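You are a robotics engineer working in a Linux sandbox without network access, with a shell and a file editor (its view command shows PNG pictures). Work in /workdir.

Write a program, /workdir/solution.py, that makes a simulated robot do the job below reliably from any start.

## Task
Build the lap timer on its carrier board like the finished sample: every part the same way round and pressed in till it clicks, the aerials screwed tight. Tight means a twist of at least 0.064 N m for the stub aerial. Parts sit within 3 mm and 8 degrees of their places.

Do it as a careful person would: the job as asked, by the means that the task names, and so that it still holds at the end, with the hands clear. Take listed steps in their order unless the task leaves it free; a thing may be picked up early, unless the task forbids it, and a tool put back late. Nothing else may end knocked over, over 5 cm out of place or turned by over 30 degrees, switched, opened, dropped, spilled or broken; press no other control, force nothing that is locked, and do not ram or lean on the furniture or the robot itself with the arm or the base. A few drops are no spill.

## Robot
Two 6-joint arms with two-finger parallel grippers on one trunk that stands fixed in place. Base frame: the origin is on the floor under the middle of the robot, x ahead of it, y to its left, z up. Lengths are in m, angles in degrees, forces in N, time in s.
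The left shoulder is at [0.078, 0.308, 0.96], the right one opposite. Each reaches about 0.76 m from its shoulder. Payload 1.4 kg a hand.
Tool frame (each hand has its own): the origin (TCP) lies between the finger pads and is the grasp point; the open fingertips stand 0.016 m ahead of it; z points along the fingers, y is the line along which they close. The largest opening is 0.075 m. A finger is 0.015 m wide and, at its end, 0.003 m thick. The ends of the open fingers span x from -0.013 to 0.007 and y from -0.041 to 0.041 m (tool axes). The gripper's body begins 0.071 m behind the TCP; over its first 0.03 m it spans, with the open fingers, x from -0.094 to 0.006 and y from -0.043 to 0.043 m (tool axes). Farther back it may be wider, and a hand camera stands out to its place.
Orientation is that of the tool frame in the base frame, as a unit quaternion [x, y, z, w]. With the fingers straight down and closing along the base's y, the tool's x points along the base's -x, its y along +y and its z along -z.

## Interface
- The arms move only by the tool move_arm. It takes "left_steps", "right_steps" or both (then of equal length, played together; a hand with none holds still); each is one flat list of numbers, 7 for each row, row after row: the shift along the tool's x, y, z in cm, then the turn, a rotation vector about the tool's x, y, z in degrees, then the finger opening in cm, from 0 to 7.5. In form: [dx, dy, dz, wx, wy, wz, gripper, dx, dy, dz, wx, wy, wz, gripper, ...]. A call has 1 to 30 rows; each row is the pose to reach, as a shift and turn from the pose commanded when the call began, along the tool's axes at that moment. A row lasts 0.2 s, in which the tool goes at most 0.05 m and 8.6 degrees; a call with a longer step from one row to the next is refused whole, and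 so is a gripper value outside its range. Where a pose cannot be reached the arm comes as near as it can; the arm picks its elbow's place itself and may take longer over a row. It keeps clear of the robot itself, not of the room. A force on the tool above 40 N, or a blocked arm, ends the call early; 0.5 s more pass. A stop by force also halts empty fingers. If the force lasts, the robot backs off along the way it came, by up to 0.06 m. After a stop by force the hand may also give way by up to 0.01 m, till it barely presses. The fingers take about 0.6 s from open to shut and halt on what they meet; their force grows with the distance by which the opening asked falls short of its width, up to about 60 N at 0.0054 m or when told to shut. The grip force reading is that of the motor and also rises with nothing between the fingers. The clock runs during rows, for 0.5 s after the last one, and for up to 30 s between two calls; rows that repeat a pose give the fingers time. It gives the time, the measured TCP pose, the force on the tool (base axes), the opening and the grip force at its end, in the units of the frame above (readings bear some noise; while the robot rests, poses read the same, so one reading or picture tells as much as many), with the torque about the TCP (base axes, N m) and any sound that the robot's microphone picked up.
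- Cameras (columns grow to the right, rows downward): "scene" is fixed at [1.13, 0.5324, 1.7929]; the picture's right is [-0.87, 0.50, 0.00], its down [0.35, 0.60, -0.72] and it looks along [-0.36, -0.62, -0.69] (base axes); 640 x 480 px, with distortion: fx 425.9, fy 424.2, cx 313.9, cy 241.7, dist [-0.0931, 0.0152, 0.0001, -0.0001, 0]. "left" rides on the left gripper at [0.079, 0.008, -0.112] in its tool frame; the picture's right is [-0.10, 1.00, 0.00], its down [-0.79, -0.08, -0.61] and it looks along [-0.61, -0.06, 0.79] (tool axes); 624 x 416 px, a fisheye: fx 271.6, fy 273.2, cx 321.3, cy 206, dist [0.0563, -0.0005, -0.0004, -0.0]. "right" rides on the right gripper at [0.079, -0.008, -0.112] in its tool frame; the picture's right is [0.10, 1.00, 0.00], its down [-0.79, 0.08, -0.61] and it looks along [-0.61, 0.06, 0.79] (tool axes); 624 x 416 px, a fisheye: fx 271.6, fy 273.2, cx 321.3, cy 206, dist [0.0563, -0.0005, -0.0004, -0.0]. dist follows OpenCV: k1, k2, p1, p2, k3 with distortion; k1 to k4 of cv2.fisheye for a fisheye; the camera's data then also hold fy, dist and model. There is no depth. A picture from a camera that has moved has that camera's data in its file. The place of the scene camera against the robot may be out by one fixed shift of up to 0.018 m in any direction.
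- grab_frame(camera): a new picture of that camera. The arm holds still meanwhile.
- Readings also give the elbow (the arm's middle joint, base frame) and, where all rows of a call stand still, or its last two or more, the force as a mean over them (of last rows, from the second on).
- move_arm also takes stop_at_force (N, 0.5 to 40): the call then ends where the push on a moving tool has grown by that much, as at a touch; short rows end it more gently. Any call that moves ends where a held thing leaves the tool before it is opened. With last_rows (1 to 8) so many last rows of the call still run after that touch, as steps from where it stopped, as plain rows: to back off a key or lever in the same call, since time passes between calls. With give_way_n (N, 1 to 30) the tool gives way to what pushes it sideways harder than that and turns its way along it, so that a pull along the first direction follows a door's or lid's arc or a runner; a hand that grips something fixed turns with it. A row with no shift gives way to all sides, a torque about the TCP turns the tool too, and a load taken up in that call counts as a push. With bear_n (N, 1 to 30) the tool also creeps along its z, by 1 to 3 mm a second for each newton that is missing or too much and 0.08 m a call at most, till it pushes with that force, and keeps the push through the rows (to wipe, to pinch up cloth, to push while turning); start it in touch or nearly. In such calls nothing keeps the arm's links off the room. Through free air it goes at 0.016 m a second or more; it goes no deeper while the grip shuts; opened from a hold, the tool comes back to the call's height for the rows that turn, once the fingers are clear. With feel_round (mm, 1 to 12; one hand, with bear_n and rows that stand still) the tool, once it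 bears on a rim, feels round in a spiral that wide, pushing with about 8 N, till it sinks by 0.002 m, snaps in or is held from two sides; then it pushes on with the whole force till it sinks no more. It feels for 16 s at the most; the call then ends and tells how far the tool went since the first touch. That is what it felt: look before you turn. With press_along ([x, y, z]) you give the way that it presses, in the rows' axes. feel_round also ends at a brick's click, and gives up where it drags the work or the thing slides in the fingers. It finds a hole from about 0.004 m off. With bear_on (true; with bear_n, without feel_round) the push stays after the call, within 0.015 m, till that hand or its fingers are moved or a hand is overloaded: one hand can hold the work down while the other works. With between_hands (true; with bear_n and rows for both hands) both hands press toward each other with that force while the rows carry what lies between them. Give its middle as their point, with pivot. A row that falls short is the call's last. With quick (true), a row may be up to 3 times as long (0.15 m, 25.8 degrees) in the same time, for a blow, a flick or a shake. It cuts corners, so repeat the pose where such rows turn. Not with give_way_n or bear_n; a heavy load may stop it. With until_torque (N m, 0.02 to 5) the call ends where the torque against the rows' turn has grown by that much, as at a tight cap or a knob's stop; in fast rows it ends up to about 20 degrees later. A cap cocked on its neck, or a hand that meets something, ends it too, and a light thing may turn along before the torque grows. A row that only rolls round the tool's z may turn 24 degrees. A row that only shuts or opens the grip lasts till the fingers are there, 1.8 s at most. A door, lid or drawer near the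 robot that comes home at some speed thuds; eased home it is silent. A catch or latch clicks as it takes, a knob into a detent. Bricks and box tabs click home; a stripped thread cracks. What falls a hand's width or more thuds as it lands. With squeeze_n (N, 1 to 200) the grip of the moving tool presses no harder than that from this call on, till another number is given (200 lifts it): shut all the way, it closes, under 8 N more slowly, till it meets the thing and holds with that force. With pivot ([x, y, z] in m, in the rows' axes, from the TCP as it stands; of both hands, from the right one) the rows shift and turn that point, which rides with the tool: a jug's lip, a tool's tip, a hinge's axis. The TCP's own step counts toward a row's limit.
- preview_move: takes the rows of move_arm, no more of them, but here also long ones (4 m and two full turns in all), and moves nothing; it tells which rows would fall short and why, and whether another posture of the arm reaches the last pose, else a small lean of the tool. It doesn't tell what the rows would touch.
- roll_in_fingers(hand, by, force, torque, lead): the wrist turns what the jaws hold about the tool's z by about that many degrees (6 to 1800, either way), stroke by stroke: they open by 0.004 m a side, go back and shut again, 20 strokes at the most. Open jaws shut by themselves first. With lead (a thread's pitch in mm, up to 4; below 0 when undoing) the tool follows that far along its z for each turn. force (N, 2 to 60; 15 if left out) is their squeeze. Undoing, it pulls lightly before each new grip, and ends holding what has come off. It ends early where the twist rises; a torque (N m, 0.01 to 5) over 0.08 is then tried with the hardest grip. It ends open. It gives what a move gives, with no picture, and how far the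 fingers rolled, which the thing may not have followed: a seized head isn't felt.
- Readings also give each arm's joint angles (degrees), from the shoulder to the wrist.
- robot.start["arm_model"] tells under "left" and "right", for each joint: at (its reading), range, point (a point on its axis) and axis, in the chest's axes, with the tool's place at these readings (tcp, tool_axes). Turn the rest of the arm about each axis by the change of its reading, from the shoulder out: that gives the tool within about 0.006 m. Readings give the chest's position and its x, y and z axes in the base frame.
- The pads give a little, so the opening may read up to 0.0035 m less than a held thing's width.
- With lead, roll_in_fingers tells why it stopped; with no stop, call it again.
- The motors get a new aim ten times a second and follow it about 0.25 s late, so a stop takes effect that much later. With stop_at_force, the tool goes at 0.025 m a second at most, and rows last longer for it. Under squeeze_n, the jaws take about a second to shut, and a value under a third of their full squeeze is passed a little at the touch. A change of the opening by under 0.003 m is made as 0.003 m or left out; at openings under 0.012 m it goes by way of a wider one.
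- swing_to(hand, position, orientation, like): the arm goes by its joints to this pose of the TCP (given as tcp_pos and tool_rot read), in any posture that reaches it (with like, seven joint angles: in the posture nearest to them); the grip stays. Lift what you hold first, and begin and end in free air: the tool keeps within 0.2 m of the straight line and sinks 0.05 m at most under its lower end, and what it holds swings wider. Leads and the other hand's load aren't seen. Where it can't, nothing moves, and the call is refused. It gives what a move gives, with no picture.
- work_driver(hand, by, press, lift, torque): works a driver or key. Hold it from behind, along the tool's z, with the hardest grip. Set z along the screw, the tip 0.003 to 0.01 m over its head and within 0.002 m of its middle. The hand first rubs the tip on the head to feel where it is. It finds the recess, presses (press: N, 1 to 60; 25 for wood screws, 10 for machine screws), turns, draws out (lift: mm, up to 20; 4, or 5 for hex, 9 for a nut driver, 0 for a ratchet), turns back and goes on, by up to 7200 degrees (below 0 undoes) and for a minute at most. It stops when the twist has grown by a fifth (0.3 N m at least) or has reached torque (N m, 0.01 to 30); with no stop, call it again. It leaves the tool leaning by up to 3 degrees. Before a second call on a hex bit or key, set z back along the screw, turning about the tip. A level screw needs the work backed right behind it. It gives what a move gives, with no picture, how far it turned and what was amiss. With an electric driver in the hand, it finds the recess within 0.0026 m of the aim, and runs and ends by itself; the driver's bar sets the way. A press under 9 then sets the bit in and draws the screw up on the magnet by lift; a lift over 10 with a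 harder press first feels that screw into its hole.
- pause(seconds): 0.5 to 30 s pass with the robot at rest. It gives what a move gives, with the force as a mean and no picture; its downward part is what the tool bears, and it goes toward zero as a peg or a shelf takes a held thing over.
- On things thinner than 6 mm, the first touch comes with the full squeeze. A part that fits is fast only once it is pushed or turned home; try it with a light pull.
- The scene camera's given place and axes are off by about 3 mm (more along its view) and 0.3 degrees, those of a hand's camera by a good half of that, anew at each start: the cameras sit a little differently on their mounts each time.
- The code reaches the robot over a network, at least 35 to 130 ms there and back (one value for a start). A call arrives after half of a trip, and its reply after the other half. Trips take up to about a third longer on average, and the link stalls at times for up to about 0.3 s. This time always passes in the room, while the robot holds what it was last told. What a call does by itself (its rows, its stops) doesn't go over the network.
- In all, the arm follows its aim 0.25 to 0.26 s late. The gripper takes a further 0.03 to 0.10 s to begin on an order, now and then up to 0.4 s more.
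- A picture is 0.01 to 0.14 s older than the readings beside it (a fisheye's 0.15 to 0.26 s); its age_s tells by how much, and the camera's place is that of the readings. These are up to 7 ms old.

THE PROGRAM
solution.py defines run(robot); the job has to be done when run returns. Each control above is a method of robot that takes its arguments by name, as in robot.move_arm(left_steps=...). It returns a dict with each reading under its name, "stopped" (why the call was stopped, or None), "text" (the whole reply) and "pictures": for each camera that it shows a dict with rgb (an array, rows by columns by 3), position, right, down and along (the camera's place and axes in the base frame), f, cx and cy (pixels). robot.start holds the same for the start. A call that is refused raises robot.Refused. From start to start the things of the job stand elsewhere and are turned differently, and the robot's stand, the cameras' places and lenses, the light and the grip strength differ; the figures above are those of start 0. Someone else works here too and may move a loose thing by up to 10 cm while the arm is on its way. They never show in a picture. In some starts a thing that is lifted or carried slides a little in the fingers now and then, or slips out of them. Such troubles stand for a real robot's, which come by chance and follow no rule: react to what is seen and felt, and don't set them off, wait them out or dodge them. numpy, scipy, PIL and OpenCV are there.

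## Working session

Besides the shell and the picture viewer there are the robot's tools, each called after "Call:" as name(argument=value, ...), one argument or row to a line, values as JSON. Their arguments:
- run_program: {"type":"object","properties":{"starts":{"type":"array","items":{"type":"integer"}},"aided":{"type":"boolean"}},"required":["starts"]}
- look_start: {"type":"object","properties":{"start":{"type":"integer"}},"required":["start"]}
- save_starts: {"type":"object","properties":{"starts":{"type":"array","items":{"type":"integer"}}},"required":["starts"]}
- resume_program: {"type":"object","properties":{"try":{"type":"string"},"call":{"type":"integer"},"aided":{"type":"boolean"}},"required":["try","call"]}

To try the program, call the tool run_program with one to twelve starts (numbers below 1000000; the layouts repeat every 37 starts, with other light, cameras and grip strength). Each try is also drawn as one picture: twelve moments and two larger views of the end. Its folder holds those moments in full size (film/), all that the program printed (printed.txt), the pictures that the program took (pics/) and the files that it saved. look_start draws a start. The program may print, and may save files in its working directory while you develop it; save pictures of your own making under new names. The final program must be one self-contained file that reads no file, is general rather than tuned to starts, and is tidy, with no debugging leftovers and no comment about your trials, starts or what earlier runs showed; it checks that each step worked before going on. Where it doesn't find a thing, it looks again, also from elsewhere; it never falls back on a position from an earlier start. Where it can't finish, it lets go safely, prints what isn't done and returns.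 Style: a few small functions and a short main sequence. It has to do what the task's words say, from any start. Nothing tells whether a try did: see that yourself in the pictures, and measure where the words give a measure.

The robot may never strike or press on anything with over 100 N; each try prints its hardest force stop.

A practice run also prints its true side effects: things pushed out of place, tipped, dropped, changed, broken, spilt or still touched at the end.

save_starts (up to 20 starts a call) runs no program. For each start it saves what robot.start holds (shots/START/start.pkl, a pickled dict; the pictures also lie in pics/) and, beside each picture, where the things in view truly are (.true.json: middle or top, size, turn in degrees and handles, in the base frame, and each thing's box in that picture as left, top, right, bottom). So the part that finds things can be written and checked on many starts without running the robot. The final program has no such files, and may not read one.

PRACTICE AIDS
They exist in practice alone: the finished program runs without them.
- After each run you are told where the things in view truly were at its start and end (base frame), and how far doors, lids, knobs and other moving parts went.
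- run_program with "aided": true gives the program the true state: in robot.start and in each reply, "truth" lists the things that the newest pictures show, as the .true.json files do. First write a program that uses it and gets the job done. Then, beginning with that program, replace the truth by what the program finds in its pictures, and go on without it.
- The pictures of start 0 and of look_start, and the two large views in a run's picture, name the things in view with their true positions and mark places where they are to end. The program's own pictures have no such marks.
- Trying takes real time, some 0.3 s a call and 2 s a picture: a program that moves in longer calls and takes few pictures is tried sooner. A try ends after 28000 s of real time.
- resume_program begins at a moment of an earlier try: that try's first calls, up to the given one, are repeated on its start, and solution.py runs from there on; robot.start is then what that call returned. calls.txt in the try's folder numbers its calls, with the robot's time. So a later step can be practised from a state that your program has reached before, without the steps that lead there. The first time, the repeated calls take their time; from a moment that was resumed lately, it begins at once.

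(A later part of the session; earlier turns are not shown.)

```bash
cd /workdir && cat src/c_vision.py src/d_detect.py
```

```text
# ---------------------------------------------------------------- drawing solids and fitting them to pictures

SIDE_LIGHT = (.72, .66, .6)


def blur(image, sigma):
    return cv2.GaussianBlur(image, (0, 0), sigma)


def grow(image, pixels):
    return cv2.dilate(image, cv2.getStructuringElement(cv2.MORPH_ELLIPSE, (2 * pixels + 1,) * 2))


def tones(rgb):
    """Brightness and two colour differences, all logarithmic."""
    return np.log(np.asarray(rgb, F32) + 15) @ np.array([[.33, .9, .45], [.34, -.9, .45], [.33, 0, -.9]], F32)


def mean4(samples):
    return (samples[:, :, 0] + samples[:, :, 1] + samples[:, :, 2] + samples[:, :, 3]) * F32(.25)


class Lens:
    """A hand's fisheye, with four sample rays through each pixel."""

    def __init__(self, picture):
        self.focal = np.array([picture['f'], picture['fy']])
        self.centre = np.array([picture['cx'], picture['cy']])
        self.dist = picture['dist']
        self.size = np.array(picture['rgb'].shape[1::-1])
        pixels = np.stack(np.meshgrid(*map(np.arange, self.size)), -1)
        samples = pixels[:, :, None] + np.array([[-1, -3], [3, -1], [1, 3], [-3, 1]]) / 8
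        self.rays = np.ascontiguousarray(np.moveaxis(self.ray(samples), -1, 0), F32)
        self.lit = norm((pixels - self.centre) / self.focal, axis=-1) < 1.15

    def bend(self, angle):
        return angle * np.polyval([*self.dist[3::-1], 1], angle ** 2)

    def pixel(self, points):
        off = np.hypot(points[..., 0], points[..., 1]) + 1e-9
        return points[..., :2] * (self.bend(np.arctan2(off, points[..., 2])) / off)[..., None] * self.focal + self.centre

    def ray(self, pixels):
        flat = (pixels - self.centre) / self.focal
        off = norm(flat, axis=-1, keepdims=True) + 1e-12
        angles = np.linspace(0, 1.6, 3000)
        angle = np.interp(off, self.bend(angles), angles)
        return np.concatenate([flat / off * np.sin(angle), np.cos(angle)], -1)

    def window(self, points, pad):
        pixels = self.pixel(points)
        low = np.clip(pixels.min(0) - pad, 0, self.size - 8).astype(int)
        high = np.clip(pixels.max(0) + pad, low + 8, self.size).astype(int)
        return np.s_[low[1]:high[1], low[0]:high[0]]


class Drawing:
    """Bodies, each (solids, pose in the camera's frame), as a lens sees them within a window."""

    def __init__(self, lens, bodies, window):
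        self.rays = lens.rays[(slice(None), *window)]
        self.face = np.zeros(self.rays.shape[1:], np.int32)
        self.nearness = np.zeros(self.rays.shape[1:], F32)
        faces, count = [np.array([[-1, *WOOD, 0, 0, 0]])], 1
        for body, (solids, pose) in enumerate(bodies):
            eye = origin(inv(pose))
            pixels = lens.pixel(put(pose, corners(solids))) - [window[1].start, window[0].start]
            firsts = np.cumsum([0] + [len(s.corners) for s in solids[:-1]])
            lows = np.maximum(np.minimum.reduceat(pixels, firsts) - 1, 0).astype(int)
            highs = np.minimum(np.maximum.reduceat(pixels, firsts) + 2.5, self.face.shape[1::-1]).astype(int)
            for solid, (left, top), (right, bottom) in zip(solids, lows, highs):
                if right > left and bottom > top:
                    self.cast(solid.normals @ pose[:3, :3].T, solid.offsets - solid.normals @ eye,
                              np.s_[top:bottom, left:right], count)
                count += len(solid.offsets)
            colours = np.concatenate([s.colours for s in solids])
            faces.append(np.c_[np.full(len(colours), body), colours, np.concatenate([s.normals for s in solids])])
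        faces = np.concatenate(faces)
        self.body, self.colours, self.normals = faces[:, 0], faces[:, 1:4].astype(F32), faces[:, 4:]

    def cast(self, normals, distances, part, first):
        front = np.flatnonzero(distances < 0)
        if len(front):
            cuts = (normals / distances[:, None]).astype(F32) @ self.rays[(slice(None), *part)].reshape(3, -1)
            entry, nearness = cuts[front].min(0), self.nearness[part]
            hit = (entry > cuts[distances >= 0].max(0)) & (entry > nearness.ravel())
            nearness[hit.reshape(nearness.shape)] = entry[hit]
            self.face[part][hit.reshape(nearness.shape)] = first + front[cuts[front][:, hit].argmin(0)]

    def paint(self, image, usable, sigma, palette):
        """The drawing in the colours that suit the picture: one for each sort of face, shaded on large ones."""
        sorts = np.unique(np.c_[self.body, self.colours, np.round(self.normals * 1.4)], axis=0, return_inverse=True)[1]
        sort = sorts.ravel()[self.face]
        if palette is None:
            palette = np.zeros((sorts.max() + 1, 3), F32)
            palette[sorts.ravel()] = self.colours
            inside, outside = usable & (sort.min(2) > 0), usable & (sort.max(2) == 0)
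            if inside.any():
                palette *= np.clip(image[inside].mean(0) / mean4(palette[sort])[inside].mean(0), .6, 1.8).mean()
            if outside.any():
                palette[0] = np.median(image[outside], 0)
        seen = sort[usable].ravel()
        counts = np.bincount(seen, minlength=len(palette))
        covers = [blur(mean4((sort == k).astype(F32)), sigma) for k in sorted({0, *np.flatnonzero(counts > 12000)})]

        def painted():
            drawn = blur(mean4(palette[sort]), sigma)
            rest = image - drawn
            for cover in covers:
                pure = cover ** 4 * usable
                drawn += (cover / (blur(pure, 5 * sigma) + .01))[..., None] * blur(rest * pure[..., None], 5 * sigma)
            return drawn

        rest = np.clip(image - painted(), -50, 50)[usable]
        sums = np.stack([np.bincount(seen, np.repeat(rest[:, c], 4), len(palette)) for c in range(3)], 1)
        palette = palette + (sums / (counts[:, None] + 20)).astype(F32)
        return painted(), palette


@dataclass
class View:
    """A hand camera's picture with the camera's pose, the jaws' opening and the joints' readings."""
    rgb: np.ndarray
    lens: Lens
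    camera: np.ndarray
    mount: np.ndarray
    opening: float
    joints: np.ndarray
    information: np.ndarray = None  # what the carrier tells of the camera's pose, where it shows

    def __post_init__(self):
        self.hand = hand_solids(self.opening)
        self.clear = self.beside(self.hand)
        self.beyond_tips = self.beside(self.hand[4:])

    def beside(self, solids):
        """The pixels that these pieces of the hand leave free."""
        hidden = np.zeros(self.rgb.shape[:2], np.uint8)
        for solid in solids:
            outline = self.lens.pixel(put(inv(self.mount), solid.corners)).round().astype(np.int32)
            cv2.fillConvexPoly(hidden, cv2.convexHull(outline), 1)
        hidden[int(self.lens.pixel(put(inv(self.mount), [6, 0, -66]))[1]):] = 1
        return (grow(hidden, 3) == 0) & self.lens.lit

    @property
    def tool(self):
        return self.camera @ inv(self.mount)

    def pixel(self, points):
        return self.lens.pixel(put(inv(self.camera), points))

    def shows(self, solids):
        columns, rows = self.pixel(corners(solids)).T
        return map_coordinates(np.uint8(self.clear), [rows, columns], order=0).mean() > .85


def edge_equations(view, bodies, sigma, palette, usable):
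    """Normal equations for the step of the first body that brings its drawn edges onto the picture's."""
    solids, pose = bodies[0]
    window = view.lens.window(put(pose, corners(solids)), 8)
    drawing, usable = Drawing(view.lens, bodies, window), usable[window]
    image = blur(view.rgb[window].astype(F32), np.sqrt(sigma ** 2 - .45))
    drawn, palette = drawing.paint(image, usable, sigma, palette)
    body = drawing.body[drawing.face]
    own, other = (cv2.dilate(np.where(mine, drawing.nearness, 0).max(2), None, iterations=int(sigma + more))
                  for mine, more in ((body == 0, .6), (body > 0, 1.2)))
    slope = np.stack([cv2.Sobel(drawn, -1, a, 1 - a, scale=1 / 8) for a in (1, 0)], -1)
    edge = usable & (own > other * .985) & ((slope ** 2).sum((2, 3)) > 9)
    if edge.sum() < 20:
        return np.zeros((6, 6)), np.zeros(6), palette, 0.0
    points = put(inv(pose), drawing.rays[:, edge].mean(2).T / own[edge][:, None])
    pixels = view.lens.pixel(put(pose, points))
    flow = np.stack([view.lens.pixel(put(pose @ step(d), points)) - pixels for d in np.eye(6) * 1e-3], -1) * 1e3
    rest = image - drawn
    trust = 1 / (1 + blur((rest ** 2).sum(2), 1.5)[edge] / 500)
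    weight = trust / (60 * sigma)
    rows = (slope[edge] @ flow * weight[:, None, None]).reshape(-1, 6)
    return rows.T @ rows, -rows.T @ (rest[edge] * weight[:, None]).ravel(), palette, float((trust ** 2).mean())


def align(view, solids, pose, guess, prior, others=(), sigmas=(2, 2, 1.3, 1.3, .9, .9, .9)):
    """Refines a body's pose. The prior is the guess's inverse covariance, in the body's axes.

    Gives the pose, the information that the picture adds and how well the edges agree (0 to 1).
    """
    eye, palette = inv(view.camera), None
    others = [(view.hand[:4], inv(view.mount))] + [(s, eye @ p) for s, p in others]
    for sigma in sigmas:
        matrix, pull, palette, agreement = edge_equations(view, [(solids, eye @ pose), *others], sigma, palette,
                                                          view.beyond_tips)
        pose = pose @ step(np.linalg.solve(matrix + prior, pull + prior @ gap(pose, guess)))
    return pose, matrix, agreement


def match_patches(view, solids, reach, size):
    """Corrects the camera's pose roughly by seeking patches of the drawn solids. Gives how many agree."""
    lens, pose = view.lens, inv(view.camera)
    window = lens.window(put(pose, corners(solids)), 4)
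    drawing = Drawing(lens, [(solids, pose)], window)
    drawn = blur(mean4(drawing.colours[drawing.face]), 1.2)
    image = cv2.copyMakeBorder(blur(view.rgb.astype(F32), 1), *[reach] * 4, cv2.BORDER_REPLICATE)
    drawn, image = drawn - blur(drawn, 5), (image - blur(image, 5))[window[0].start:, window[1].start:]
    points, pixels = [], []
    for y in range(0, drawn.shape[0] - size + 1, size // 2):
        for x in range(0, drawn.shape[1] - size + 1, size // 2):
            patch, middle = np.s_[y:y + size, x:x + size], (y + size // 2, x + size // 2)
            if drawing.face[middle].min() and view.clear[window][patch].mean() > .85 and drawn[patch].std() > 8:
                field_of_search = image[y:y + size + 2 * reach, x:x + size + 2 * reach]
                _, best, _, place = cv2.minMaxLoc(cv2.matchTemplate(field_of_search, drawn[patch], cv2.TM_CCOEFF_NORMED))
                pixel = np.array([window[1].start + middle[1], window[0].start + middle[0]])
                if best > .45:
                    points.append(put(view.camera, lens.ray(pixel) / drawing.nearness[middle].mean()))
                    pixels.append(pixel + place - reach)
    if len(points) < 5:
        return 0

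    def misses(change):
        return lens.pixel(put(pose @ step(change), points)) - pixels

    change = np.zeros(6)
    for scale in (reach / 4, 1.5):
        change = least_squares(lambda c: np.r_[misses(c).ravel(), c * np.repeat([.07, .3], 3)], change,
                               loss='cauchy', f_scale=scale).x
    view.camera = inv(pose @ step(change))
    return int((norm(misses(change), axis=1) < 2.5).sum())


def register(view, solids, others=(), reaches=(16,), doubt=3.0):
    """Fixes the camera's pose by the carrier in its picture. Gives the fit's information, or None."""
    before = view.camera
    agreeing = min(match_patches(view, solids, reach, 24 + reach // 3) for reach in reaches)
    start, view.camera = before @ inv(view.camera), before
    if agreeing < 10:
        return None
    prior = spread(*[doubt] * 3, *[doubt / 4] * 3, pose=before)
    pose, information, _ = align(view, solids, start, np.eye(4), prior, others, (1.5, 1.1, .9, .9))
    view.camera = inv(pose) @ before
    return information


def likeness(view, solids, pose, scenery, reach=0):
    """How well the drawn body correlates with the picture where it fits best, and the pose that puts it there."""
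    eye = inv(view.camera)
    window = view.lens.window(put(eye @ pose, corners(solids)), 4)
    bodies = [(solids, eye @ pose), (view.hand[:4], inv(view.mount))] + [(s, eye @ p) for s, p in scenery]
    drawing = Drawing(view.lens, bodies, window)
    upward = np.where(drawing.body == 0, drawing.normals @ pose[2, :3], drawing.normals[:, 2]).clip(0, 1)[:, None]
    drawn = tones(blur(mean4((drawing.colours * (SIDE_LIGHT + upward * np.subtract(1, SIDE_LIGHT)))[drawing.face]), 1))
    own = grow(np.uint8((drawing.body[drawing.face] == 0).any(2)), 3).astype(F32) * view.clear[window]
    wider = tuple(slice(part.start, part.stop + 2 * reach) for part in window)
    seen, usable = (cv2.copyMakeBorder(image, *[reach] * 4, cv2.BORDER_CONSTANT)[wider]
                    for image in (tones(blur(view.rgb.astype(F32), .6)), view.clear.astype(F32)))

    def total(image, template):
        return cv2.matchTemplate(usable * image, own * template, cv2.TM_CCORR).astype(float)

    count, products, powers = total(1, 1) + 1e-3, 0, np.zeros((2, 1, 1))
    for a, b in zip(np.moveaxis(seen - seen.mean((0, 1)), -1, 0), np.moveaxis(drawn - drawn.mean((0, 1)), -1, 0)):
        sums = total(a, 1), total(1, b)
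        products = products + total(a, b) - sums[0] * sums[1] / count
        powers = powers + np.array([total(a * a, 1), total(1, b * b)]) - np.square(sums) / count
    scores = products / np.sqrt(np.abs(powers.prod(0)) + 1) * np.minimum(count / (.7 * own.sum() + 1), 1)
    row, column = np.unravel_index(scores.argmax(), scores.shape)
    middle = put(eye @ pose, corners(solids).mean(0))
    shift = view.lens.ray(view.lens.pixel(middle) + [column - reach, row - reach]) * norm(middle) - middle
    return scores.max(), at(*view.camera[:3, :3] @ shift) @ pose


def finger_offset(view, mount):
    """Where the TCP is in the camera's frame, from the edges of the open fingers."""
    grey, eye = blur(view.rgb.astype(F32).mean(2), .7), inv(mount)
    z, across, rows = np.arange(14, -37, -2.), np.arange(-9, 9.01, .1), []
    front, back, thick = (np.interp(-z, -FINGER[:, 0], column) for column in FINGER.T[1:])
    for side in (1, -1):
        outer = np.c_[front, side * (view.opening / 2 + thick), z]
        inner = np.c_[back, np.full(len(z), side * (view.opening / 2 + .5)), z][:11]
        for edge, way in ((put(eye, outer), side), (put(eye, inner), -side)):
            pixels = view.lens.pixel(edge)
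            normal = np.gradient(pixels, axis=0)[:, ::-1] * [1, -1]
            normal *= np.sign(normal[:, :1]) * way / norm(normal, axis=1, keepdims=True)
            lines = pixels[:, None] + normal[:, None] * across[:, None]
            shade = map_coordinates(grey, [lines[..., 1], lines[..., 0]])
            rise = (shade[:, 10:] - shade[:, :-10]) / (shade[:, :-10] + 20)
            rise *= np.minimum.accumulate(shade, 1)[:, :-10] < 70
            flow = [((view.lens.pixel(edge + d) - pixels) * normal).sum(1) * 10 for d in np.eye(3) * .1]
            rows.append(np.stack([across[5:-5][rise.argmax(1)], *flow], 1) * np.clip(rise.max(1) / .4, 0, 1)[:, None])
    rows = np.concatenate(rows)
    fit = least_squares(lambda x: np.r_[rows[:, 1:] @ x - rows[:, 0], x * .15], np.zeros(3), loss='cauchy', f_scale=.4)
    return origin(eye) + fit.x


# ---------------------------------------------------------------- finding loose parts

PITCH = 1.5  # mm between the samples of a patch
MAP_START, MAP_SIZE = np.array([-340, -800]), (600, 1400)


@dataclass(eq=False)
class Part:
    kind: Kind
    pose: np.ndarray
    quality: float = 1.0

    @property
    def middle(self):
        return put(self.pose, [0, 0, self.kind.size[2] / 2])

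    @property
    def solids(self):
        return moved(self.pose, self.kind.solids)


def height_map(solids, ground=None):
    """The height of the solids over each square millimetre."""
    heights = np.full(MAP_SIZE, -200, F32) if ground is None else ground.copy()
    for solid in solids:
        low = np.clip(np.floor(solid.corners.min(0)[:2]) - MAP_START, 0, MAP_SIZE).astype(int)
        high = np.clip(np.ceil(solid.corners.max(0)[:2]) + 1 - MAP_START, 0, MAP_SIZE).astype(int)
        x, y = np.ogrid[low[0]:high[0], low[1]:high[1]]
        top, bottom = np.inf, -np.inf
        for (a, b, c), offset in zip(solid.normals, solid.offsets):
            level = (offset - a * (x + MAP_START[0]) - b * (y + MAP_START[1])) / (c if abs(c) > 1e-6 else 1e-6)
            top, bottom = (top, np.maximum(bottom, level)) if c < -1e-6 else (np.minimum(top, level), bottom)
        cells = heights[low[0]:high[0], low[1]:high[1]]
        np.maximum(cells, np.where(top >= bottom, top, -200), out=cells)
    return heights


def height_at(heights, points):
    rows, columns = (np.clip(points[..., i] - (MAP_START[i] - .5), 0, MAP_SIZE[i] - 1).astype(int) for i in (0, 1))
    return heights[rows, columns]


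def tray_shift(view):
    """How far the kit tray stands from its drawn place. Its top is less yellow than the bench."""
    low, high = TRAY[0].corners.min(0), TRAY[0].corners.max(0)
    x, y = (np.arange(low[i] - 22, high[i] + 23) for i in (0, 1))
    pixels = view.pixel(np.stack(np.broadcast_arrays(x[:, None], y, high[2]), -1)).astype(F32)
    yellow, clear = (cv2.remap(image.astype(F32), pixels, None, cv2.INTER_LINEAR)
                     for image in (tones(blur(view.rgb.astype(F32), 1))[..., 2], view.clear))
    shift = []
    for image, usable in ((yellow, clear), (yellow.T, clear.T)):
        rise = ((image[4:] - image[:-4]).clip(-.08, .08) * usable[4:] * usable[:-4])[:, 35:-35].sum(1)
        shift.append(np.convolve(rise[-41:] - rise[:41], [1, 2, 1], 'same').argmax() - 20)
    return shift


def rests(kind):
    """The ways in which a part can lie on a level top, the usual ones first."""
    sides = [turn('y', 90) @ turn('z', spin) for spin in ((0,) if kind.round else (0, 90, 180, 270)[:4 // kind.symmetry])]
    ways = [np.eye(4), turn('y', 180), *sides]
    if kind in (CELL, AERIAL):
        ways = [sides[0], ways[0]]
    ways = [way @ at(z=-kind.size[2] / 2) for way in ways]
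    return [at(z=-put(way, corners(kind.solids))[:, 2].min()) @ way for way in ways]


def unlike(seen, colour, darker, brighter):
    """Under 1 where a tone could be this colour in some light."""
    strength = norm(colour[1:]) + 1e-6
    along = seen[..., 1:] @ colour[1:] / strength - strength
    across = seen[..., 1:] @ (colour[:0:-1] * [1, -1]) / strength
    light = seen[..., 0] - colour[0]
    off = np.maximum(np.maximum(-light - darker, light - brighter), 0)
    return (along / (.25 + .45 * strength)) ** 2 + (across / (.25 + .15 * strength)) ** 2 + (off / .45) ** 2


def outlines(kind, turns, plane, steps):
    """A part in each orientation as seen square to a plane: twice the colour's number, plus one if it faces up."""
    to_part = (np.swapaxes(turns[:, :3, :3], 1, 2) @ plane[:3, :3]).astype(F32)
    grid = np.stack(np.broadcast_arrays(steps, steps[:, None], 1), -1).astype(F32)
    shape = (len(turns), len(steps), len(steps))
    depth, face, colours = np.full(shape, np.inf, F32), np.full(shape, -1, np.int8), {}
    for solid in moved(at(z=-kind.size[2] / 2), kind.solids):
        outline = solid.corners @ to_part[..., :2]
        inside = (steps >= outline.min(1)[..., None]) & (steps <= outline.max(1)[..., None])
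        which, row, column = np.nonzero(inside[:, 1, :, None] & inside[:, 0, None])
        normals = (solid.normals @ to_part + 1e-6).astype(F32).T
        slope = normals[2][:, which]
        cuts = (solid.offsets.astype(F32)[:, None] - normals[0][:, which] * grid[row, column, 0]
                - normals[1][:, which] * grid[row, column, 1]) / slope
        entries = np.where(slope < 0, cuts, -np.inf)
        entry = entries.max(0)
        hit = (entry < np.where(slope < 0, np.inf, cuts).min(0)) & (entry < depth[which, row, column])
        numbers = [2 * colours.setdefault(tuple(colour), len(colours)) for colour in solid.colours]
        looks, place = numbers + (turns[:, 2, :3] @ solid.normals.T > .5), (which[hit], row[hit], column[hit])
        depth[place], face[place] = entry[hit], looks[which[hit], entries[:, hit].argmax(0)]
    return face, list(colours)


class Scan:
    """A picture parted into bench and things, in which parts are sought one after the other."""

    def __init__(self, view, tray, ground, held=()):
        self.view, self.ground = view, ground
        eye = inv(view.camera)
        tops = ([TABLE], [MAT], tray)
        bodies = [(solids, eye) for solids in (*tops, FIXTURES)] + [(part.solids, eye) for part in held]
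        drawing = Drawing(view.lens, bodies, np.s_[0:view.lens.size[1], 0:view.lens.size[0]])
        body = drawing.body[drawing.face[:, :, 0]]
        self.points = put(view.camera, np.moveaxis(drawing.rays[..., 0], 0, -1) / (drawing.nearness[..., :1] + 1e-6))
        self.known = view.clear & (grow(np.uint8((body < 0) | (body > 2)), 1) == 0)
        image = blur(view.rgb.astype(F32), .6)
        areas = [(self.known & (body == i), colour) for i, colour in enumerate((WOOD, PINK, PLANK))]
        areas = [(area, colour, np.median(image[area], 0)) for area, colour in areas if area.sum() > 300]
        gain = np.average([usual / colour for _, colour, usual in areas] + [np.ones(3)], 0,
                          [area.sum() for area, _, _ in areas] + [1])
        self.tones = tones(image / gain)
        self.thing = self.known.astype(F32)
        for area, _, usual in areas:
            near = grow(np.uint8(area), 4) > 0
            self.thing[near] = np.minimum(self.thing, self.unlike_top(area, tones(usual / gain)))[near]
        self.taken = np.zeros_like(self.thing)

    def unlike_top(self, area, usual):
        """How much each pixel differs from this top as it looks nearby, in glare or in shade."""
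        shaded = unlike(self.tones, usual, .5, .2) * 4
        plain = area * (shaded < .6)
        for _ in range(5):
            weight = (plain * area).astype(F32)
            local = (blur(self.tones * weight[..., None], 5) + usual * 1e-3) / (blur(weight, 5) + 1e-3)[..., None]
            differs = (((self.tones - local) / [.28, .16, .2]) ** 2).sum(2)
            plain = (differs < .3) | (shaded < .3)
        return np.minimum(np.minimum(differs, shaded), 1)

    def patch(self, point):
        """Samples the picture on a plane through the point that faces the camera."""
        along = point - origin(self.view.camera)
        across = np.cross(along, [.01, 0, 1])
        axes = np.stack([across, np.cross(along, across), along], 1)
        self.plane = frame(axes / norm(axes, axis=0), point)
        steps = np.arange(-36, 37) * PITCH
        grid = put(self.plane, np.stack(np.broadcast_arrays(steps, steps[:, None], 0), -1))
        pixels = self.view.pixel(grid).astype(F32)
        seen, thing, known, taken = (cv2.remap(image.astype(F32), pixels, None, cv2.INTER_LINEAR)
                                     for image in (self.tones, self.thing, self.known, self.taken))
        self.sample, self.gains = (seen, thing, known, taken), {}

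    def gain(self, colour, upward):
        """What each sample of the patch says for a face of this colour."""
        if (colour, upward) not in self.gains:
            seen, thing, known, taken = self.sample
            misfit = np.minimum(unlike(seen, tones(np.multiply(colour, 1 if upward else SIDE_LIGHT)), .2, .2), 1)
            self.gains[colour, upward] = (thing - .8 * misfit) * known * (1 - taken) - .3 * taken - .05 * (1 - known)
        return self.gains[colour, upward]

    def match(self, kind, turns, reach):
        """For each of a part's orientations its best score in the patch, its shift there and its area."""
        half = int(norm(kind.size) / 2 / PITCH)
        reach = min(reach, 36 - half)
        steps = np.arange(-half, half + 1) * PITCH
        face, looks = outlines(kind, turns, self.plane, steps)
        scores, edge = 0, 36 - half - reach
        for index in np.unique(face)[1:]:
            gain = self.gain(looks[index // 2], index % 2)[edge:73 - edge, edge:73 - edge].astype(F32)
            used = (face == index).any(0)
            shifted = np.lib.stride_tricks.sliding_window_view(gain, (2 * reach + 1,) * 2)[used]
            scores = scores + (face[:, used] == index).astype(F32) @ shifted.reshape(len(shifted), -1)
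        shifts = (np.stack(np.divmod(scores.argmax(1), 2 * reach + 1)[::-1], 1) - reach) * PITCH
        return scores.max(1), shifts, (face >= 0).sum((1, 2))

    def rest_on_ground(self, kind, attitude, shift):
        """The pose in which the part lies on the ground, on the line of sight through this shift."""
        eye, middle = origin(self.view.camera), put(self.plane, [*shift, 0])
        points = put(attitude, corners(kind.solids) - [0, 0, kind.size[2] / 2])
        for _ in range(2):
            under = np.maximum(height_at(self.ground, middle + points * [.6, .6, 1]), BENCH)
            level = attitude[2, :3].max() > .995 or attitude[2, :3].min() < -.995
            height = (np.median(under) if level else under.min()) - points[:, 2].min()
            middle = eye + (middle - eye) * (height - eye[2]) / (middle[2] - eye[2])
        return at(*middle) @ attitude @ at(z=-kind.size[2] / 2)

    def guesses(self, kind):
        """The likeliest few orientations of a part in the patch: (score, orientation, shift)."""
        yaws = turn('z', np.arange(0, 360, 20))
        ways = [frame(way[:3, :3], (0, 0, 0)) for way in rests(kind)]
        turns = [(yaws[:len(yaws) // kind.symmetry + 1] if abs(way[2, 2]) > .5 else yaws) @ way for way in ways]
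        odds = np.concatenate([np.full(len(t), 1 if i == 0 or kind.round or kind is FUSE else .9) for i, t in enumerate(turns)])
        turns = np.concatenate(turns)
        scores, shifts, _ = self.match(kind, turns, 12 if max(kind.size) > 30 else 8)
        return [(scores[i] * odds[i], turns[i], shifts[i]) for i in np.argsort(-scores * odds)[:3]]

    def polish(self, kind, attitude, shift):
        """Turns and tilts a guess to its best score. Gives the score and the part."""
        self.patch(self.rest_on_ground(kind, attitude, shift)[:3] @ [0, 0, kind.size[2] / 2, 1])
        start, up = attitude, attitude[2, :3]
        for size in (16, 10, 10, 6, 3):
            turns = np.array([start] + [turn(axis, size * way) @ attitude for axis in 'zxy' for way in (1, -1)] + [attitude])
            scores, shifts, areas = self.match(kind, turns, 3)
            tilts = np.degrees(np.arccos(np.clip(turns[:, 2, :3] @ up, -1, 1)))
            scores = scores - areas * (.015 * (tilts > 1) + .0012 * tilts)
            best = scores.argmax()
            attitude = turns[best]
        return scores[best], Part(kind, self.rest_on_ground(kind, attitude, shifts[best]), scores[best] / areas[best])

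    def best_part(self, point, kinds):
        self.patch(point)
        plane = self.plane
        guesses = sorted(((*guess, kind) for kind in kinds for guess in self.guesses(kind)), key=lambda g: -g[0])
        results = []
        for score, attitude, shift, kind in guesses[:6]:
            if score > max(.75 * guesses[0][0], 15):
                self.plane = plane
                results.append(self.polish(kind, attitude, shift))
        return max(results, key=lambda r: r[0])[1] if results else None

    def parts(self, kinds, centre, radius):
        """All parts of these kinds that lie within the radius."""
        x, y = self.points[..., 0], self.points[..., 1]
        open_ground = (np.hypot(x - centre[0], y - centre[1]) < radius) & (x < 130) & (y > -640)
        sigma = 4.5 * self.view.lens.focal[0] / norm(centre - origin(self.view.camera))
        found = []
        for _ in range(30):
            heat = blur(self.thing * (1 - self.taken), sigma) * open_ground
            peak = np.unravel_index(heat.argmax(), heat.shape)
            if heat[peak] < .4:
                break
            sight = self.points[peak] - origin(self.view.camera)
            part = self.best_part(self.points[peak] + sight * 7 / sight[2], kinds)
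            if part and part.quality > .35:
                outline = cv2.convexHull(self.view.pixel(corners(part.solids)).round().astype(np.int32))
                cv2.fillConvexPoly(self.taken, outline, 1)
                found.append(part)
                if self.taken[peak]:
                    continue
            open_ground &= norm(self.points - self.points[peak], axis=-1) > 9
        return found
```

```bash
cd /workdir && cat src/e_arm.py
```

```text
# ---------------------------------------------------------------- the arms

DOWN = turn('y', 180)
WRIST = np.array([-44, 0, -166.3])
UPPER_ARM, FOREARM, ELBOW_KINK = 264.0, np.hypot(245, 60), np.degrees(np.arctan2(60, 245))
LIMITS = np.array([(-100, 75), (-60, 117), (ELBOW_KINK + 5, 170), (-87.5, 87.5), (3, 177), (-117.5, 117.5)]).T
STIFFNESS = np.array([80, 80, 80, 10, 10, 10]) * 1e3  # N mm per radian
PARKED = np.array([-50, 5, 100, 70, 90, 0.])

# Unknowns of an arm: six joint offsets, the camera's shift and turn on its mount, three joints' sag.
ERROR_SPREAD = np.r_[[2] * 6, 1.2, 1.2, 1.7, [.15] * 3, .4, .7, 2]
USUAL_SAG = np.array([0, 1.8, 7.5])


def forward(side, joints):
    q = np.moveaxis(joints, -1, 0)
    return (at(60, 300 * side, 960) @ turn('z', -side * q[0]) @ at(20) @ turn('y', q[1]) @ at(z=UPPER_ARM)
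            @ turn('y', q[2] - 90) @ at(245, 0, 60) @ turn('y', q[3] - 90) @ at(z=-74)
            @ turn('x', side * (q[4] - 90)) @ turn('z', side * q[5]) @ DOWN @ at(*-WRIST))


def inverse(side, pose, straightest=0.0):
    """The joints for a pose in the base frame, and how much farther the arm could stretch."""
    x, y, z = np.moveaxis(origin(pose) + pose[..., :3, :3] @ WRIST - [60, 300 * side, 960], -1, 0)
    heading = np.degrees(np.arctan2(y, x))
    hand = turn('z', -heading) @ pose @ DOWN
    pitch = np.arctan2(hand[..., 0, 2], hand[..., 2, 2])
    lean, roll = -np.arcsin(np.clip(hand[..., 1, 2], -1, 1)), np.arctan2(hand[..., 1, 0], hand[..., 1, 1])
    out, up = np.hypot(x, y) - 20 + 74 * np.sin(pitch), z + 74 * np.cos(pitch)
    cosine = (out ** 2 + up ** 2 - UPPER_ARM ** 2 - FOREARM ** 2) / (2 * UPPER_ARM * FOREARM)
    bend = np.arccos(np.clip(cosine, -1, np.cos(np.radians(straightest))))
    shoulder = np.degrees(np.arctan2(out, up) - np.arctan2(FOREARM * np.sin(bend), UPPER_ARM + FOREARM * np.cos(bend)))
    elbow = np.degrees(bend) + ELBOW_KINK
    joints = np.stack([-side * heading, shoulder, elbow, np.degrees(pitch) - shoulder - elbow + 180,
                       90 + side * np.degrees(lean), side * np.degrees(roll)], -1)
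    return joints, UPPER_ARM + FOREARM - np.hypot(out, up)


def misreading(joints, errors):
    """By how much the joints truly stand off their readings."""
    upper, fore, hand = np.moveaxis(np.radians(np.cumsum(joints[..., 1:4], -1)), -1, 0)
    wrist_load = .1 * np.sin(hand)
    elbow_load = wrist_load + .454 * np.sin(fore - np.radians(ELBOW_KINK))
    loads = np.stack([elbow_load + .792 * np.sin(upper), elbow_load, wrist_load], -1)
    offsets = errors[:6] + np.zeros_like(joints)
    offsets[..., 1:4] += (USUAL_SAG + errors[12:]) * loads
    return offsets


def pointing(point, yaw=0.0, pitch=0.0):
    """A hand pose with level jaws: straight down, leant forward by pitch, then turned by yaw."""
    return at(*point) @ turn('z', yaw) @ turn('y', -np.asarray(pitch)) @ DOWN


def hull_points(opening):
    """Points all over the hand's surface and its camera."""
    points = [(x, y, z) for x, z in ((95, -96), (97, -130), (60, -96), (35, -85), (8, -71), (20, -150), (-50, -150))
              for y in (-24, -12, 0, 12, 24)]
    depths = np.r_[16, 13, 9, 4, -4, -13, -25, -38, -48, -71]
    for side in (1, -1):
        rings = finger_rings(opening, side).reshape(len(FINGER), -1)
        rings = np.stack([np.interp(-depths, -FINGER[:, 0], column) for column in rings.T], 1).reshape(-1, 4, 3)
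        points += [*rings.reshape(-1, 3), *(rings[:, 1] + rings[:, 2]) / 2, *(rings[:2, 0] + rings[:2, 3]) / 2]
    return np.array(points, float)


class Arm:
    """One arm with its camera. It is moved by true poses; what it is told makes up for its known errors."""

    def __init__(self, rig, name, side):
        self.rig, self.name, self.side = rig, name, side
        self.lens = Lens(rig.robot.start['pictures'][name])
        self.errors = np.zeros(len(ERROR_SPREAD))
        self.tcp_sightings = []
        self.opening = 75.0
        self.load = np.zeros((0, 3))
        self.note(rig.robot.start)
        self.aim = self.joints

    def note(self, reply):
        axes = Rotation.from_quat(reply[self.name + '_tool_rot']).as_matrix()
        self.joints = inverse(self.side, frame(axes, np.multiply(reply[self.name + '_tcp_pos'], 1e3)))[0]
        self.width = reply[self.name + '_grip_width'] * 1e3
        self.force = np.array(reply[self.name + '_contact_force'])
        self.torque = np.array(reply[self.name + '_ft_torque'])

    def mount(self, errors):
        nominal = at(78.9, 7.7 * self.side, -112.3) @ turn('z', 90 + 5.6 * self.side) @ turn('x', -37.75)
        return nominal @ step(errors[6:12])

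    def pose_at(self, joints):
        return self.rig.base @ forward(self.side, joints + misreading(joints, self.errors))

    @property
    def pose(self):
        return self.pose_at(self.joints)

    def solve(self, pose):
        """The joints to tell for a pose, or for the nearest one within reach."""
        joints = inverse(self.side, inv(self.rig.base) @ pose, 5)[0]
        return np.clip(joints - misreading(joints - misreading(joints, self.errors), self.errors), *LIMITS)

    def slack(self, poses):
        """How far poses are from the arm's limits, in degrees, with 2 mm of reach counted as one."""
        joints, stretch = inverse(self.side, inv(self.rig.base) @ poses)
        joints = joints - misreading(joints, self.errors)
        return np.minimum(np.minimum(joints - LIMITS[0], LIMITS[1] - joints).min(-1), stretch / 2)

    def play(self, path, stride=40.0, swing=8.0, rest=1, **options):
        """Moves along a dense path of joints, by so many mm and degrees a row. Gives the sounds heard."""
        path = np.vstack([self.aim, path])
        poses = forward(self.side, path)
        steps = gap(poses[:-1], poses[1:])
        effort = np.r_[0, np.cumsum(np.maximum(norm(steps[:, :3], axis=1) / stride, norm(steps[:, 3:], axis=1) / swing))]
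        marks = np.r_[np.linspace(0, effort[-1], int(effort[-1]) + 2)[1:], [effort[-1]] * rest]
        rows = np.stack([np.interp(marks, effort, column) for column in path.T], 1)
        heard = ''
        for chunk in np.array_split(rows, len(rows) // 30 + 1):
            steps = gap(forward(self.side, self.aim), forward(self.side, chunk))
            steps = np.c_[steps[:, :3] / 10, steps[:, 3:], np.full(len(chunk), self.opening / 10)]
            reply = self.rig.robot.move_arm(**{self.name + '_steps': steps.ravel().tolist()}, **options)
            self.note(reply)
            self.aim, self.stopped = chunk[-1], reply['stopped'] or any('out of reach' in key for key in reply)
            heard += str(reply.get('heard') or '')
            if self.stopped:
                self.aim = np.clip(self.joints, *LIMITS)
                break
        return heard

    def line(self, start, end):
        change = gap(start, end)
        shares = np.linspace(0, 1, 13)[1:]
        return self.solve(np.array([start @ step(change * share) for share in shares]))

    def go(self, *poses, **options):
        """Moves through the poses in straight lines."""
        poses = [self.pose_at(self.aim), *poses]
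        return self.play(np.vstack([self.line(a, b) for a, b in zip(poses, poses[1:])]), **options)

    def nudge(self, shift, **options):
        return self.go(at(*shift) @ self.pose_at(self.aim), **options)

    def settle(self, pose, tolerance):
        """Makes up for the joints' lag behind their command. Gives the shift that is left."""
        for _ in range(4):
            miss = origin(pose) - origin(self.pose)
            if (np.abs(miss) < tolerance).all():
                break
            self.nudge(miss * .8 * (np.abs(miss) > np.divide(tolerance, 2)), rest=0)
        return origin(pose) - origin(self.pose)

    def raised(self, poses):
        """The poses, lifted till the hand and its load clear all that stands on the bench."""
        points = np.r_[hull_points(self.width), self.load] @ np.swapaxes(poses[:, :3, :3], 1, 2) + origin(poses)[:, None]
        need = (height_at(self.rig.skyline, points) - points[..., 2]).max(1)
        return at(z=maximum_filter1d(need, 5).clip(0)) @ poses

    def travel(self, pose, **options):
        """Goes up, across by the joints and down to a pose."""
        start = self.pose_at(self.aim)
        across = self.raised(self.pose_at(np.linspace(self.aim, self.solve(pose), 25)))
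        self.play(np.vstack([self.line(start, across[0]), self.solve(across), self.line(across[-1], pose)]), **options)
        if self.stopped:
            self.recover()
            raise Trouble('the %s arm was stopped on its way' % self.name)

    def recover(self):
        """Lifts the hand clear and renews the command, which is not known after a stop."""
        self.go(*self.raised(self.pose[None]))
        self.renew()

    def renew(self):
        pose = forward(self.side, self.aim)
        try:
            self.note(self.rig.robot.swing_to(
                hand=self.name, position=(origin(pose) / 1e3).tolist(), like=np.insert(self.aim, 2, 0).tolist(),
                orientation=Rotation.from_matrix(pose[:3, :3]).as_quat().tolist()))
        except self.rig.robot.Refused:
            pass

    def park(self):
        if np.abs(self.aim - PARKED).max() > 3:
            self.travel(self.pose_at(PARKED), stride=48, rest=0)

    def grip(self, opening, **options):
        self.opening = opening
        return self.play(self.aim, **options)

    def pressing(self, joints, point, force, twist=0.0):
        """The command with which the soft joints, held at these angles, push straight down on a point."""
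        changes = self.pose_at(joints + np.eye(6) * 1e-3) @ inv(self.pose_at(joints))
        sinking, turning = point[2] - changes[:, 2] @ np.r_[point, 1], changes[:, 1, 0]
        torques = (sinking * force + turning * twist * 1e3) / np.radians(1e-3)
        return np.clip(joints + np.degrees(torques / STIFFNESS), LIMITS[0] - [0, 0, 4, 0, 0, 0], LIMITS[1])

    def press(self, point, force):
        """Pushes down from where the hand rests. Gives the sounds heard."""
        return self.play(self.pressing(self.joints, point, force), stride=8, swing=3)

    def look(self):
        picture = self.rig.robot.grab_frame(camera=self.name)['pictures'][self.name]
        left, _, right = np.linalg.svd(np.stack([picture['right'], picture['down'], picture['along']], 1))
        camera = frame(left @ right, np.multiply(picture['position'], 1e3))
        self.joints = inverse(self.side, camera @ inv(self.mount(np.zeros(12))))[0]
        mount = self.mount(self.errors)
        return View(picture['rgb'], self.lens, self.pose @ mount, mount, self.width, self.joints)

    def viewpoint(self, point, distance, yaws=(0, 20, -20), steepest=-10):
        """An easy pose from which the point shows well clear of the fingers."""
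        shoulder = put(self.rig.base, [60, 300 * self.side, 960])
        heading = np.degrees(np.arctan2(*(point - shoulder)[1::-1]))
        pitch, yaw = (a.ravel() for a in np.meshgrid(np.arange(steepest, 56, 4), yaws))
        mount = self.mount(self.errors)
        poses = pointing(point, heading + yaw, pitch) @ at(*-put(mount @ turn('x', 19), [0, 0, distance]))
        return self.raised(poses[[np.argmin(pitch + np.abs(yaw) / 5 + 9 * np.maximum(8 - self.slack(poses), 0))]])[0]


def locate_carrier(picture):
    """The base frame in the carrier's, roughly, from the green board and the pink mat in the scene picture."""
    xs, ys = np.arange(200, 900, 2), np.arange(-800, 600, 2)
    ground = np.stack(np.broadcast_arrays(xs[:, None], ys, CARRIER_HEIGHT), -1) / 1e3 - picture['position']
    seen = ground.reshape(-1, 3) @ np.stack([picture['right'], picture['down'], picture['along']], 1)
    matrix = np.array([[picture['f'], 0, picture['cx']], [0, picture['fy'], picture['cy']], [0, 0, 1]])
    pixels = cv2.projectPoints(seen, np.zeros(3), np.zeros(3), matrix, np.array(picture['dist'], float))[0]
    top = cv2.remap(picture['rgb'], pixels.reshape(len(xs), len(ys), 2).astype(F32), None, cv2.INTER_LINEAR) + F32(8)
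    red, green, blue = np.moveaxis(top, -1, 0)

    def count(mask, length, width):
        return cv2.boxFilter(mask.astype(F32), -1, (width // 2, length // 2), normalize=False)

    board, mat = (green > 1.12 * blue) & (green > 1.02 * red), (red > 1.15 * green) & (blue > green)
    score = 2 * count(board, 140, 220) - count(board, 170, 250) + np.roll(count(mat, 126, 280), (36, 144), (0, 1)) / 2
    row, column = np.unravel_index(score.argmax(), score.shape)
    return at(-xs[row], -ys[column], -CARRIER_HEIGHT)


class Rig:
    """Both arms and where the robot stands against the carrier."""

    def __init__(self, robot):
        self.robot = robot
        self.base = locate_carrier(robot.start['pictures']['scene'])
        self.arms = Arm(self, 'right', -1), Arm(self, 'left', 1)
        self.sightings = {arm: [] for arm in self.arms}
        self.skyline = np.full(MAP_SIZE, 80, F32)

    def use(self, arm):
        for other in self.arms:
            if other is not arm:
                other.park()

    def learn(self, arm, view, information):
        """Fits the robot's stand and the arms' errors to all the camera poses that the carrier has shown."""
        weights = np.linalg.cholesky(inv(inv(information + np.eye(6) * 1e-4) + inv(spread(.6, .6, .6, .2, .2, .2)))).T
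        self.sightings[arm].append((view.joints, inv(view.camera), weights))

        def unpack(x):
            return turn('z', x[2]) @ at(x[0], x[1], -CARRIER_HEIGHT), np.split(x[3:], 2)

        def misses(x):
            (base, both), terms = unpack(x), [x[2:3] / .25]
            for a, errors in zip(self.arms, both):
                terms.append(errors / ERROR_SPREAD)
                if self.sightings[a]:
                    joints, boards, trust = map(np.array, zip(*self.sightings[a]))
                    cameras = base @ forward(a.side, joints + misreading(joints, errors)) @ a.mount(errors)
                    terms.append((trust @ gap(np.eye(4), cameras @ boards)[..., None]).ravel())
                    terms.append((origin(inv(a.mount(errors))) - np.median(a.tcp_sightings, 0)) / [.15, .3, .8])
            return np.concatenate(terms)

        yaw = gap(np.eye(4), self.base)[5]
        x = np.r_[origin(turn('z', -yaw) @ self.base)[:2], yaw, self.arms[0].errors, self.arms[1].errors]
        x = least_squares(misses, x, method='lm').x
        self.base, (self.arms[0].errors, self.arms[1].errors) = unpack(x)

    def calibrate(self, arm):
        """Looks at the carrier from several sides to learn the arm's errors."""
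        self.use(arm)
        for y, distance, yaws, steepest in ((20, 250, [0], 5), (0, 200, [-45, -30], 10), (40, 190, [40, 25], 20),
                                            (30, 185, [0], 42), (50, 220, [-20, 20], -10)):
            arm.travel(arm.viewpoint(np.array([-10, y * arm.side, 0]), distance, np.multiply(yaws, arm.side), steepest))
            view = arm.look()
            arm.tcp_sightings.append(finger_offset(view, arm.mount(np.zeros(12))))
            information = register(view, CARRIER, reaches=(12,) if self.sightings[arm] else (50, 12), doubt=20)
            if information is not None:
                self.learn(arm, view, information)
        if len(self.sightings[arm]) < 2:
            raise Trouble('the %s hand did not find the carrier board' % arm.name)
```

```bash
cd /workdir && cat src/f_plan.py src/g_bench.py
```

```text
# ---------------------------------------------------------------- planning how to take and put a part

PLAY = 9       # how much wider than a part the jaws open
REGRASP = 7    # the cost of setting a part down and taking it anew
BLOCKED = 30   # the cost of having to clear another part away


@dataclass
class Grasp:
    """The hand's pose in a part's frame, the part's width between the jaws and what speaks against it; or arrays."""
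    pose: np.ndarray
    width: np.ndarray
    cost: np.ndarray


def grasps(kind):
    ways = []
    for depth in (2.5, 4, 6.5):
        pads = at(z=depth - FINGER[0, 0])
        for spin in range(0, 360 // kind.symmetry, 15 if kind.round else 90):
            ways += [(turn('z', spin) @ pointing((0, 0, hold), 0, angle) @ pads, kind.size[1 - spin // 90 % 2], 5 / depth)
                     for hold in kind.holds for angle in range(-180, 180, 5)]
        if kind in (CELL, AERIAL):
            ways += [(at(z=kind.size[2] / 2) @ turn('x', way) @ pads, kind.size[2], 3 + 5 / depth) for way in (90, -90)]
    return Grasp(*map(np.array, zip(*ways)))


def hand_points(hands, width):
    """Points on hands that open and shut round this width, lowered by a margin that grows toward the wrist."""
    shut = hull_points(width)
    points = np.r_[hull_points(width + PLAY), shut[shut[:, 2] > 0]].astype(F32)
    placed = points @ np.swapaxes(hands[:, :3, :3], 1, 2).astype(F32) + origin(hands)[:, None].astype(F32)
    placed[..., 2] -= np.interp(-points[:, 2], [-13, 40, 95], [.3, 2, 5])
    return placed


class Terrain:
    """What is in a hand's way: fixed things forbid a pose, loose ones and a narrow miss make it dearer."""

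    def __init__(self, fixed, loose):
        self.heights = height_map([solid for part in loose for solid in part.solids], fixed)
        self.layers = np.dstack([grow(fixed, 2)] + [grow(self.heights, margin) for margin in (2, 4, 7, 11)])

    def cost(self, hands, width):
        points = hand_points(hands, width)
        depths = (height_at(self.layers, points) - points[..., 2:]).max(1)
        return np.where(depths[:, 0] > 0, np.inf, (depths[:, 1:] / 1.5).clip(0, 1) @ [BLOCKED, 4, 1.5, .5])

    def free_spots(self, radius, reserved):
        """The roomiest level spot near the front in each stretch of the bench."""
        heights = self.heights
        uneven = (grow(heights, 1) + grow(-heights, 1) > .5) | (heights < BENCH - 1) | (heights > 3) | reserved
        room = cv2.distanceTransform(np.uint8(~uneven), cv2.DIST_L2, 5) - radius
        x, y = np.indices(MAP_SIZE) + MAP_START[:, None, None]
        merit = np.where((room > 4) & (x < 30) & ((x < -75) | (abs(y) > 115)), room.clip(0, 22) - x / 8, -np.inf)
        spots = []
        for middle in range(-420, 300, 85):
            stretch = np.s_[:, middle - 35 - MAP_START[1]:middle + 35 - MAP_START[1]]
            best = np.unravel_index(merit[stretch].argmax(), merit[stretch].shape)
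            if merit[stretch][best] > -np.inf:
                spots.append([array[stretch][best] for array in (x, y, heights)])
        return spots


class Planner:
    """Finds the cheapest way for a part to its seat, by way of free spots on the bench if need be.

    Without a seat the way ends on any free spot.
    """

    def __init__(self, bench, kind, seat, without=None, reserved=False):
        self.bench, self.kind, self.seat, self.reserved = bench, kind, seat, reserved
        self.arms, self.grasps = bench.rig.arms, grasps(kind)
        self.twins = turn('z', np.arange(kind.symmetry) * 360 / kind.symmetry)
        fixed, loose = bench.fixed_heights(), [part for part in bench.loose if part is not without]
        self.terrain = Terrain(fixed, loose)
        self.direct = np.full((len(self.arms), len(self.grasps.cost)), np.inf)
        if seat is not None:
            seated = moved(seat, kind.solids)
            own_bay = grow(height_map(seated), 6) > -100
            self.at_seat = Terrain(np.where(own_bay, F32(corners(seated)[:, 2].min() + kind.floor), fixed), loose)
            self.direct = np.array([self.seating(arm, self.grasps).min(0) for arm in self.arms])

    def costs(self, arm, poses, grasp, terrain, lean=.65):
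        """What holding the part costs, by its pose, by its turns that look alike and by the grasp."""
        twins = poses[:, None] @ self.twins
        upward = np.einsum('pti,gij->jptg', twins[..., 2, :3].astype(F32), grasp.pose[:, :3, :3].astype(F32))
        place = np.array(np.nonzero((abs(upward[1]) < lean) & (upward[2] < -.1) & (upward[0] < .7)))
        hands = twins[place[0], place[1]] @ grasp.pose[place[2]]
        slack = arm.slack(hands)
        place, hands, slack = place[:, slack > 1], hands[slack > 1], slack[slack > 1]
        cost = 3 * hands[:, 2, 0] ** 2 + 12 * hands[:, 2, 1] ** 2 + 4 * (1 - slack / 14).clip(0) ** 2
        for width in np.unique(grasp.width):
            these = np.flatnonzero(grasp.width[place[2]] == width)
            for chunk in np.array_split(these, len(these) // 3000 + 1):
                cost[chunk] += terrain.cost(hands[chunk], width)
        for failed in self.bench.failures:
            cost += 5 * np.exp(-(((hands - failed)[:, :3] / [.6, .6, .6, 25]) ** 2).sum((1, 2)))
        table = np.full(upward.shape[1:], np.inf, F32)
        table[tuple(place)] = cost
        return table

    def seating(self, arm, grasp):
        by_the_ends = abs(grasp.pose[:, 2, 1]) > .5
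        return self.costs(arm, self.seat[None], grasp, self.at_seat)[0] + np.where(by_the_ends, np.inf, 0)

    @cached_property
    def stages(self):
        """The poses in which the part may be set down, what the way on from each costs, and that for each grasp."""
        kind, poses, risks = self.kind, [], []
        for spot in self.terrain.free_spots(max(kind.size) / 2 + 4, self.reserved):
            for rest in rests(kind):
                if rest[2, 2] > -.5 and not (kind is CELL and rest[2, 2] > .5):
                    yaws = range(0, 360 // (kind.symmetry if rest[2, 2] > .5 else 1), 30)
                    poses += [at(*spot) @ turn('z', yaw) @ rest for yaw in yaws]
                    risks += [0 if np.allclose(rest, rests(kind)[0]) or kind is FUSE else 5] * len(yaws)
        poses = np.array(poses).reshape(-1, 4, 4)
        holding = np.array([self.costs(arm, poses, self.grasps, self.terrain, .1).min(1) for arm in self.arms])
        onward, by_grasp = np.add(risks, REGRASP), self.direct
        for _ in range(3):
            if self.seat is not None:
                onward = np.add(risks, REGRASP) + (holding + (by_grasp + self.grasps.cost)[:, None]).min((0, 2))
            by_grasp = np.minimum(self.direct, (holding + onward[:, None]).min(1, initial=np.inf))
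        return poses, onward, by_grasp

    def first_step(self, part):
        """The cost of the whole way, the arm that takes the part, and its grasp."""
        taking = np.array([self.costs(arm, part.pose[None], self.grasps, self.terrain)[0] for arm in self.arms])
        totals = taking + self.grasps.cost + self.direct[:, None]
        if totals.min() > self.direct.min() + REGRASP + 4 or self.seat is None:
            totals = taking + self.grasps.cost + self.stages[2][:, None]
        arm, twin, index = np.unravel_index(totals.argmin(), totals.shape)
        grasp = Grasp(self.twins[twin] @ self.grasps.pose[index], self.grasps.width[index], totals.min())
        return self.arms[arm], grasp

    def goal(self, arm, grasp, may_seat=True):
        """Where the held part is to go next, and whether that is its seat."""
        grasp = Grasp(grasp.pose[None], np.array([grasp.width]), 0)
        seating = self.seating(arm, grasp)[:, 0] if may_seat and self.seat is not None else np.array([np.inf])
        if seating.min() > self.direct.min() + REGRASP + 4 or seating.min() == np.inf:
            poses, onward, _ = self.stages
            staging = self.costs(arm, poses, grasp, self.terrain, .2)[..., 0] + np.minimum(onward, 200)[:, None]
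            if staging.min(initial=np.inf) < seating.min():
                pose, twin = np.unravel_index(staging.argmin(), staging.shape)
                return poses[pose] @ self.twins[twin], False
        if seating.min() == np.inf:
            raise Trouble('there is no place for the %s as it is held' % self.kind.name)
        return self.seat @ self.twins[seating.argmin()], True


# ---------------------------------------------------------------- keeping track of the bench

RIGHT_STATIONS = ((-10, -170), (-90, -90), (-90, -230), (-90, -370), (-70, -510))
LEFT_STATIONS = ((-110, 30), (-90, 160), (-80, 280), (10, 230))
ANGLES = (((0, 20, -20), -10), ((40, 25), 10), ((-40, -25), 10), ((0, 20, -20), 22))


class Bench:
    """What the robot knows of the loose parts, the fitted ones and all that stands about."""

    def __init__(self, rig):
        self.rig, self.loose, self.fitted = rig, [], []
        self.tray = TRAY
        self.failures = []  # hand poses with which a step went wrong
        self.furniture = height_map([TABLE, MAT, *FIXTURES])

    def fixed_heights(self):
        return height_map(self.tray + [solid for part in self.fitted for solid in part.solids], self.furniture)

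    def update_skyline(self):
        heights = height_map([solid for part in self.loose for solid in part.solids], self.fixed_heights())
        self.rig.skyline = cv2.dilate(heights.clip(22), np.ones((51, 51))) + 20

    def board(self):
        return CARRIER + [solid for part in self.fitted for solid in part.solids]

    def look(self, arm, held=()):
        """A picture, placed by the carrier or the sample where one of them shows."""
        view = arm.look()
        target = SAMPLE if view.tool[1, 3] < -170 else self.board()
        view.information = register(view, target, [(part.kind.solids, part.pose) for part in held])
        return view

    def look_at(self, arm, point, distance, angle=0):
        self.rig.use(arm)
        arm.opening = 75
        arm.travel(arm.viewpoint(point, distance, *ANGLES[angle % len(ANGLES)]))
        view = self.look(arm)
        if view.information is not None:
            self.rig.learn(arm, view, view.information)
        return view

    def scan(self, view, centre, radius):
        """Renews the loose parts round a point from a picture."""
        kinds = [kind for kind in KINDS if sum(part.kind is kind for part in self.fitted) < len(kind.seats)]
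        ground = height_map([TABLE, MAT, self.tray[0]])
        found = Scan(view, self.tray, ground, self.fitted).parts(kinds, centre, radius)
        found = [part for part in found if view.shows(part.solids)]
        self.loose = found + [old for old in self.loose if all(norm(old.middle - new.middle) > 13 for new in found)
                              and not (norm((old.middle - centre)[:2]) < radius - 12 and view.shows(old.solids))]
        self.update_skyline()

    def survey(self, arm, angle=0):
        """Looks over the arm's half of the bench."""
        points = [np.array([x, y, 0.]) for x, y in (LEFT_STATIONS if arm.side > 0 else RIGHT_STATIONS)]
        views = [self.look_at(arm, point, 250, angle) for point in points]
        if arm.side > 0:
            self.tray = moved(at(*np.median([tray_shift(view) for view in views[1:]], 0)), TRAY)
        for view, point in zip(views, points):
            self.scan(view, point, 125)

    def locate(self, view, part, guess, prior, reach=10):
        """Fits a part to a picture near its last pose. Gives how well it matches, and the pose."""
        near = [(other.kind.solids, other.pose) for other in self.loose
                if other is not part and norm(other.middle - part.middle) < 70]
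        things = [(self.board(), np.eye(4)), *near]
        scenery = things + [([TABLE, MAT, *self.tray], np.eye(4))]
        start = likeness(view, part.kind.solids, part.pose, scenery, reach)[1]
        pose = align(view, part.kind.solids, start, guess, prior, things)[0]
        return likeness(view, part.kind.solids, pose, scenery)[0], pose
```

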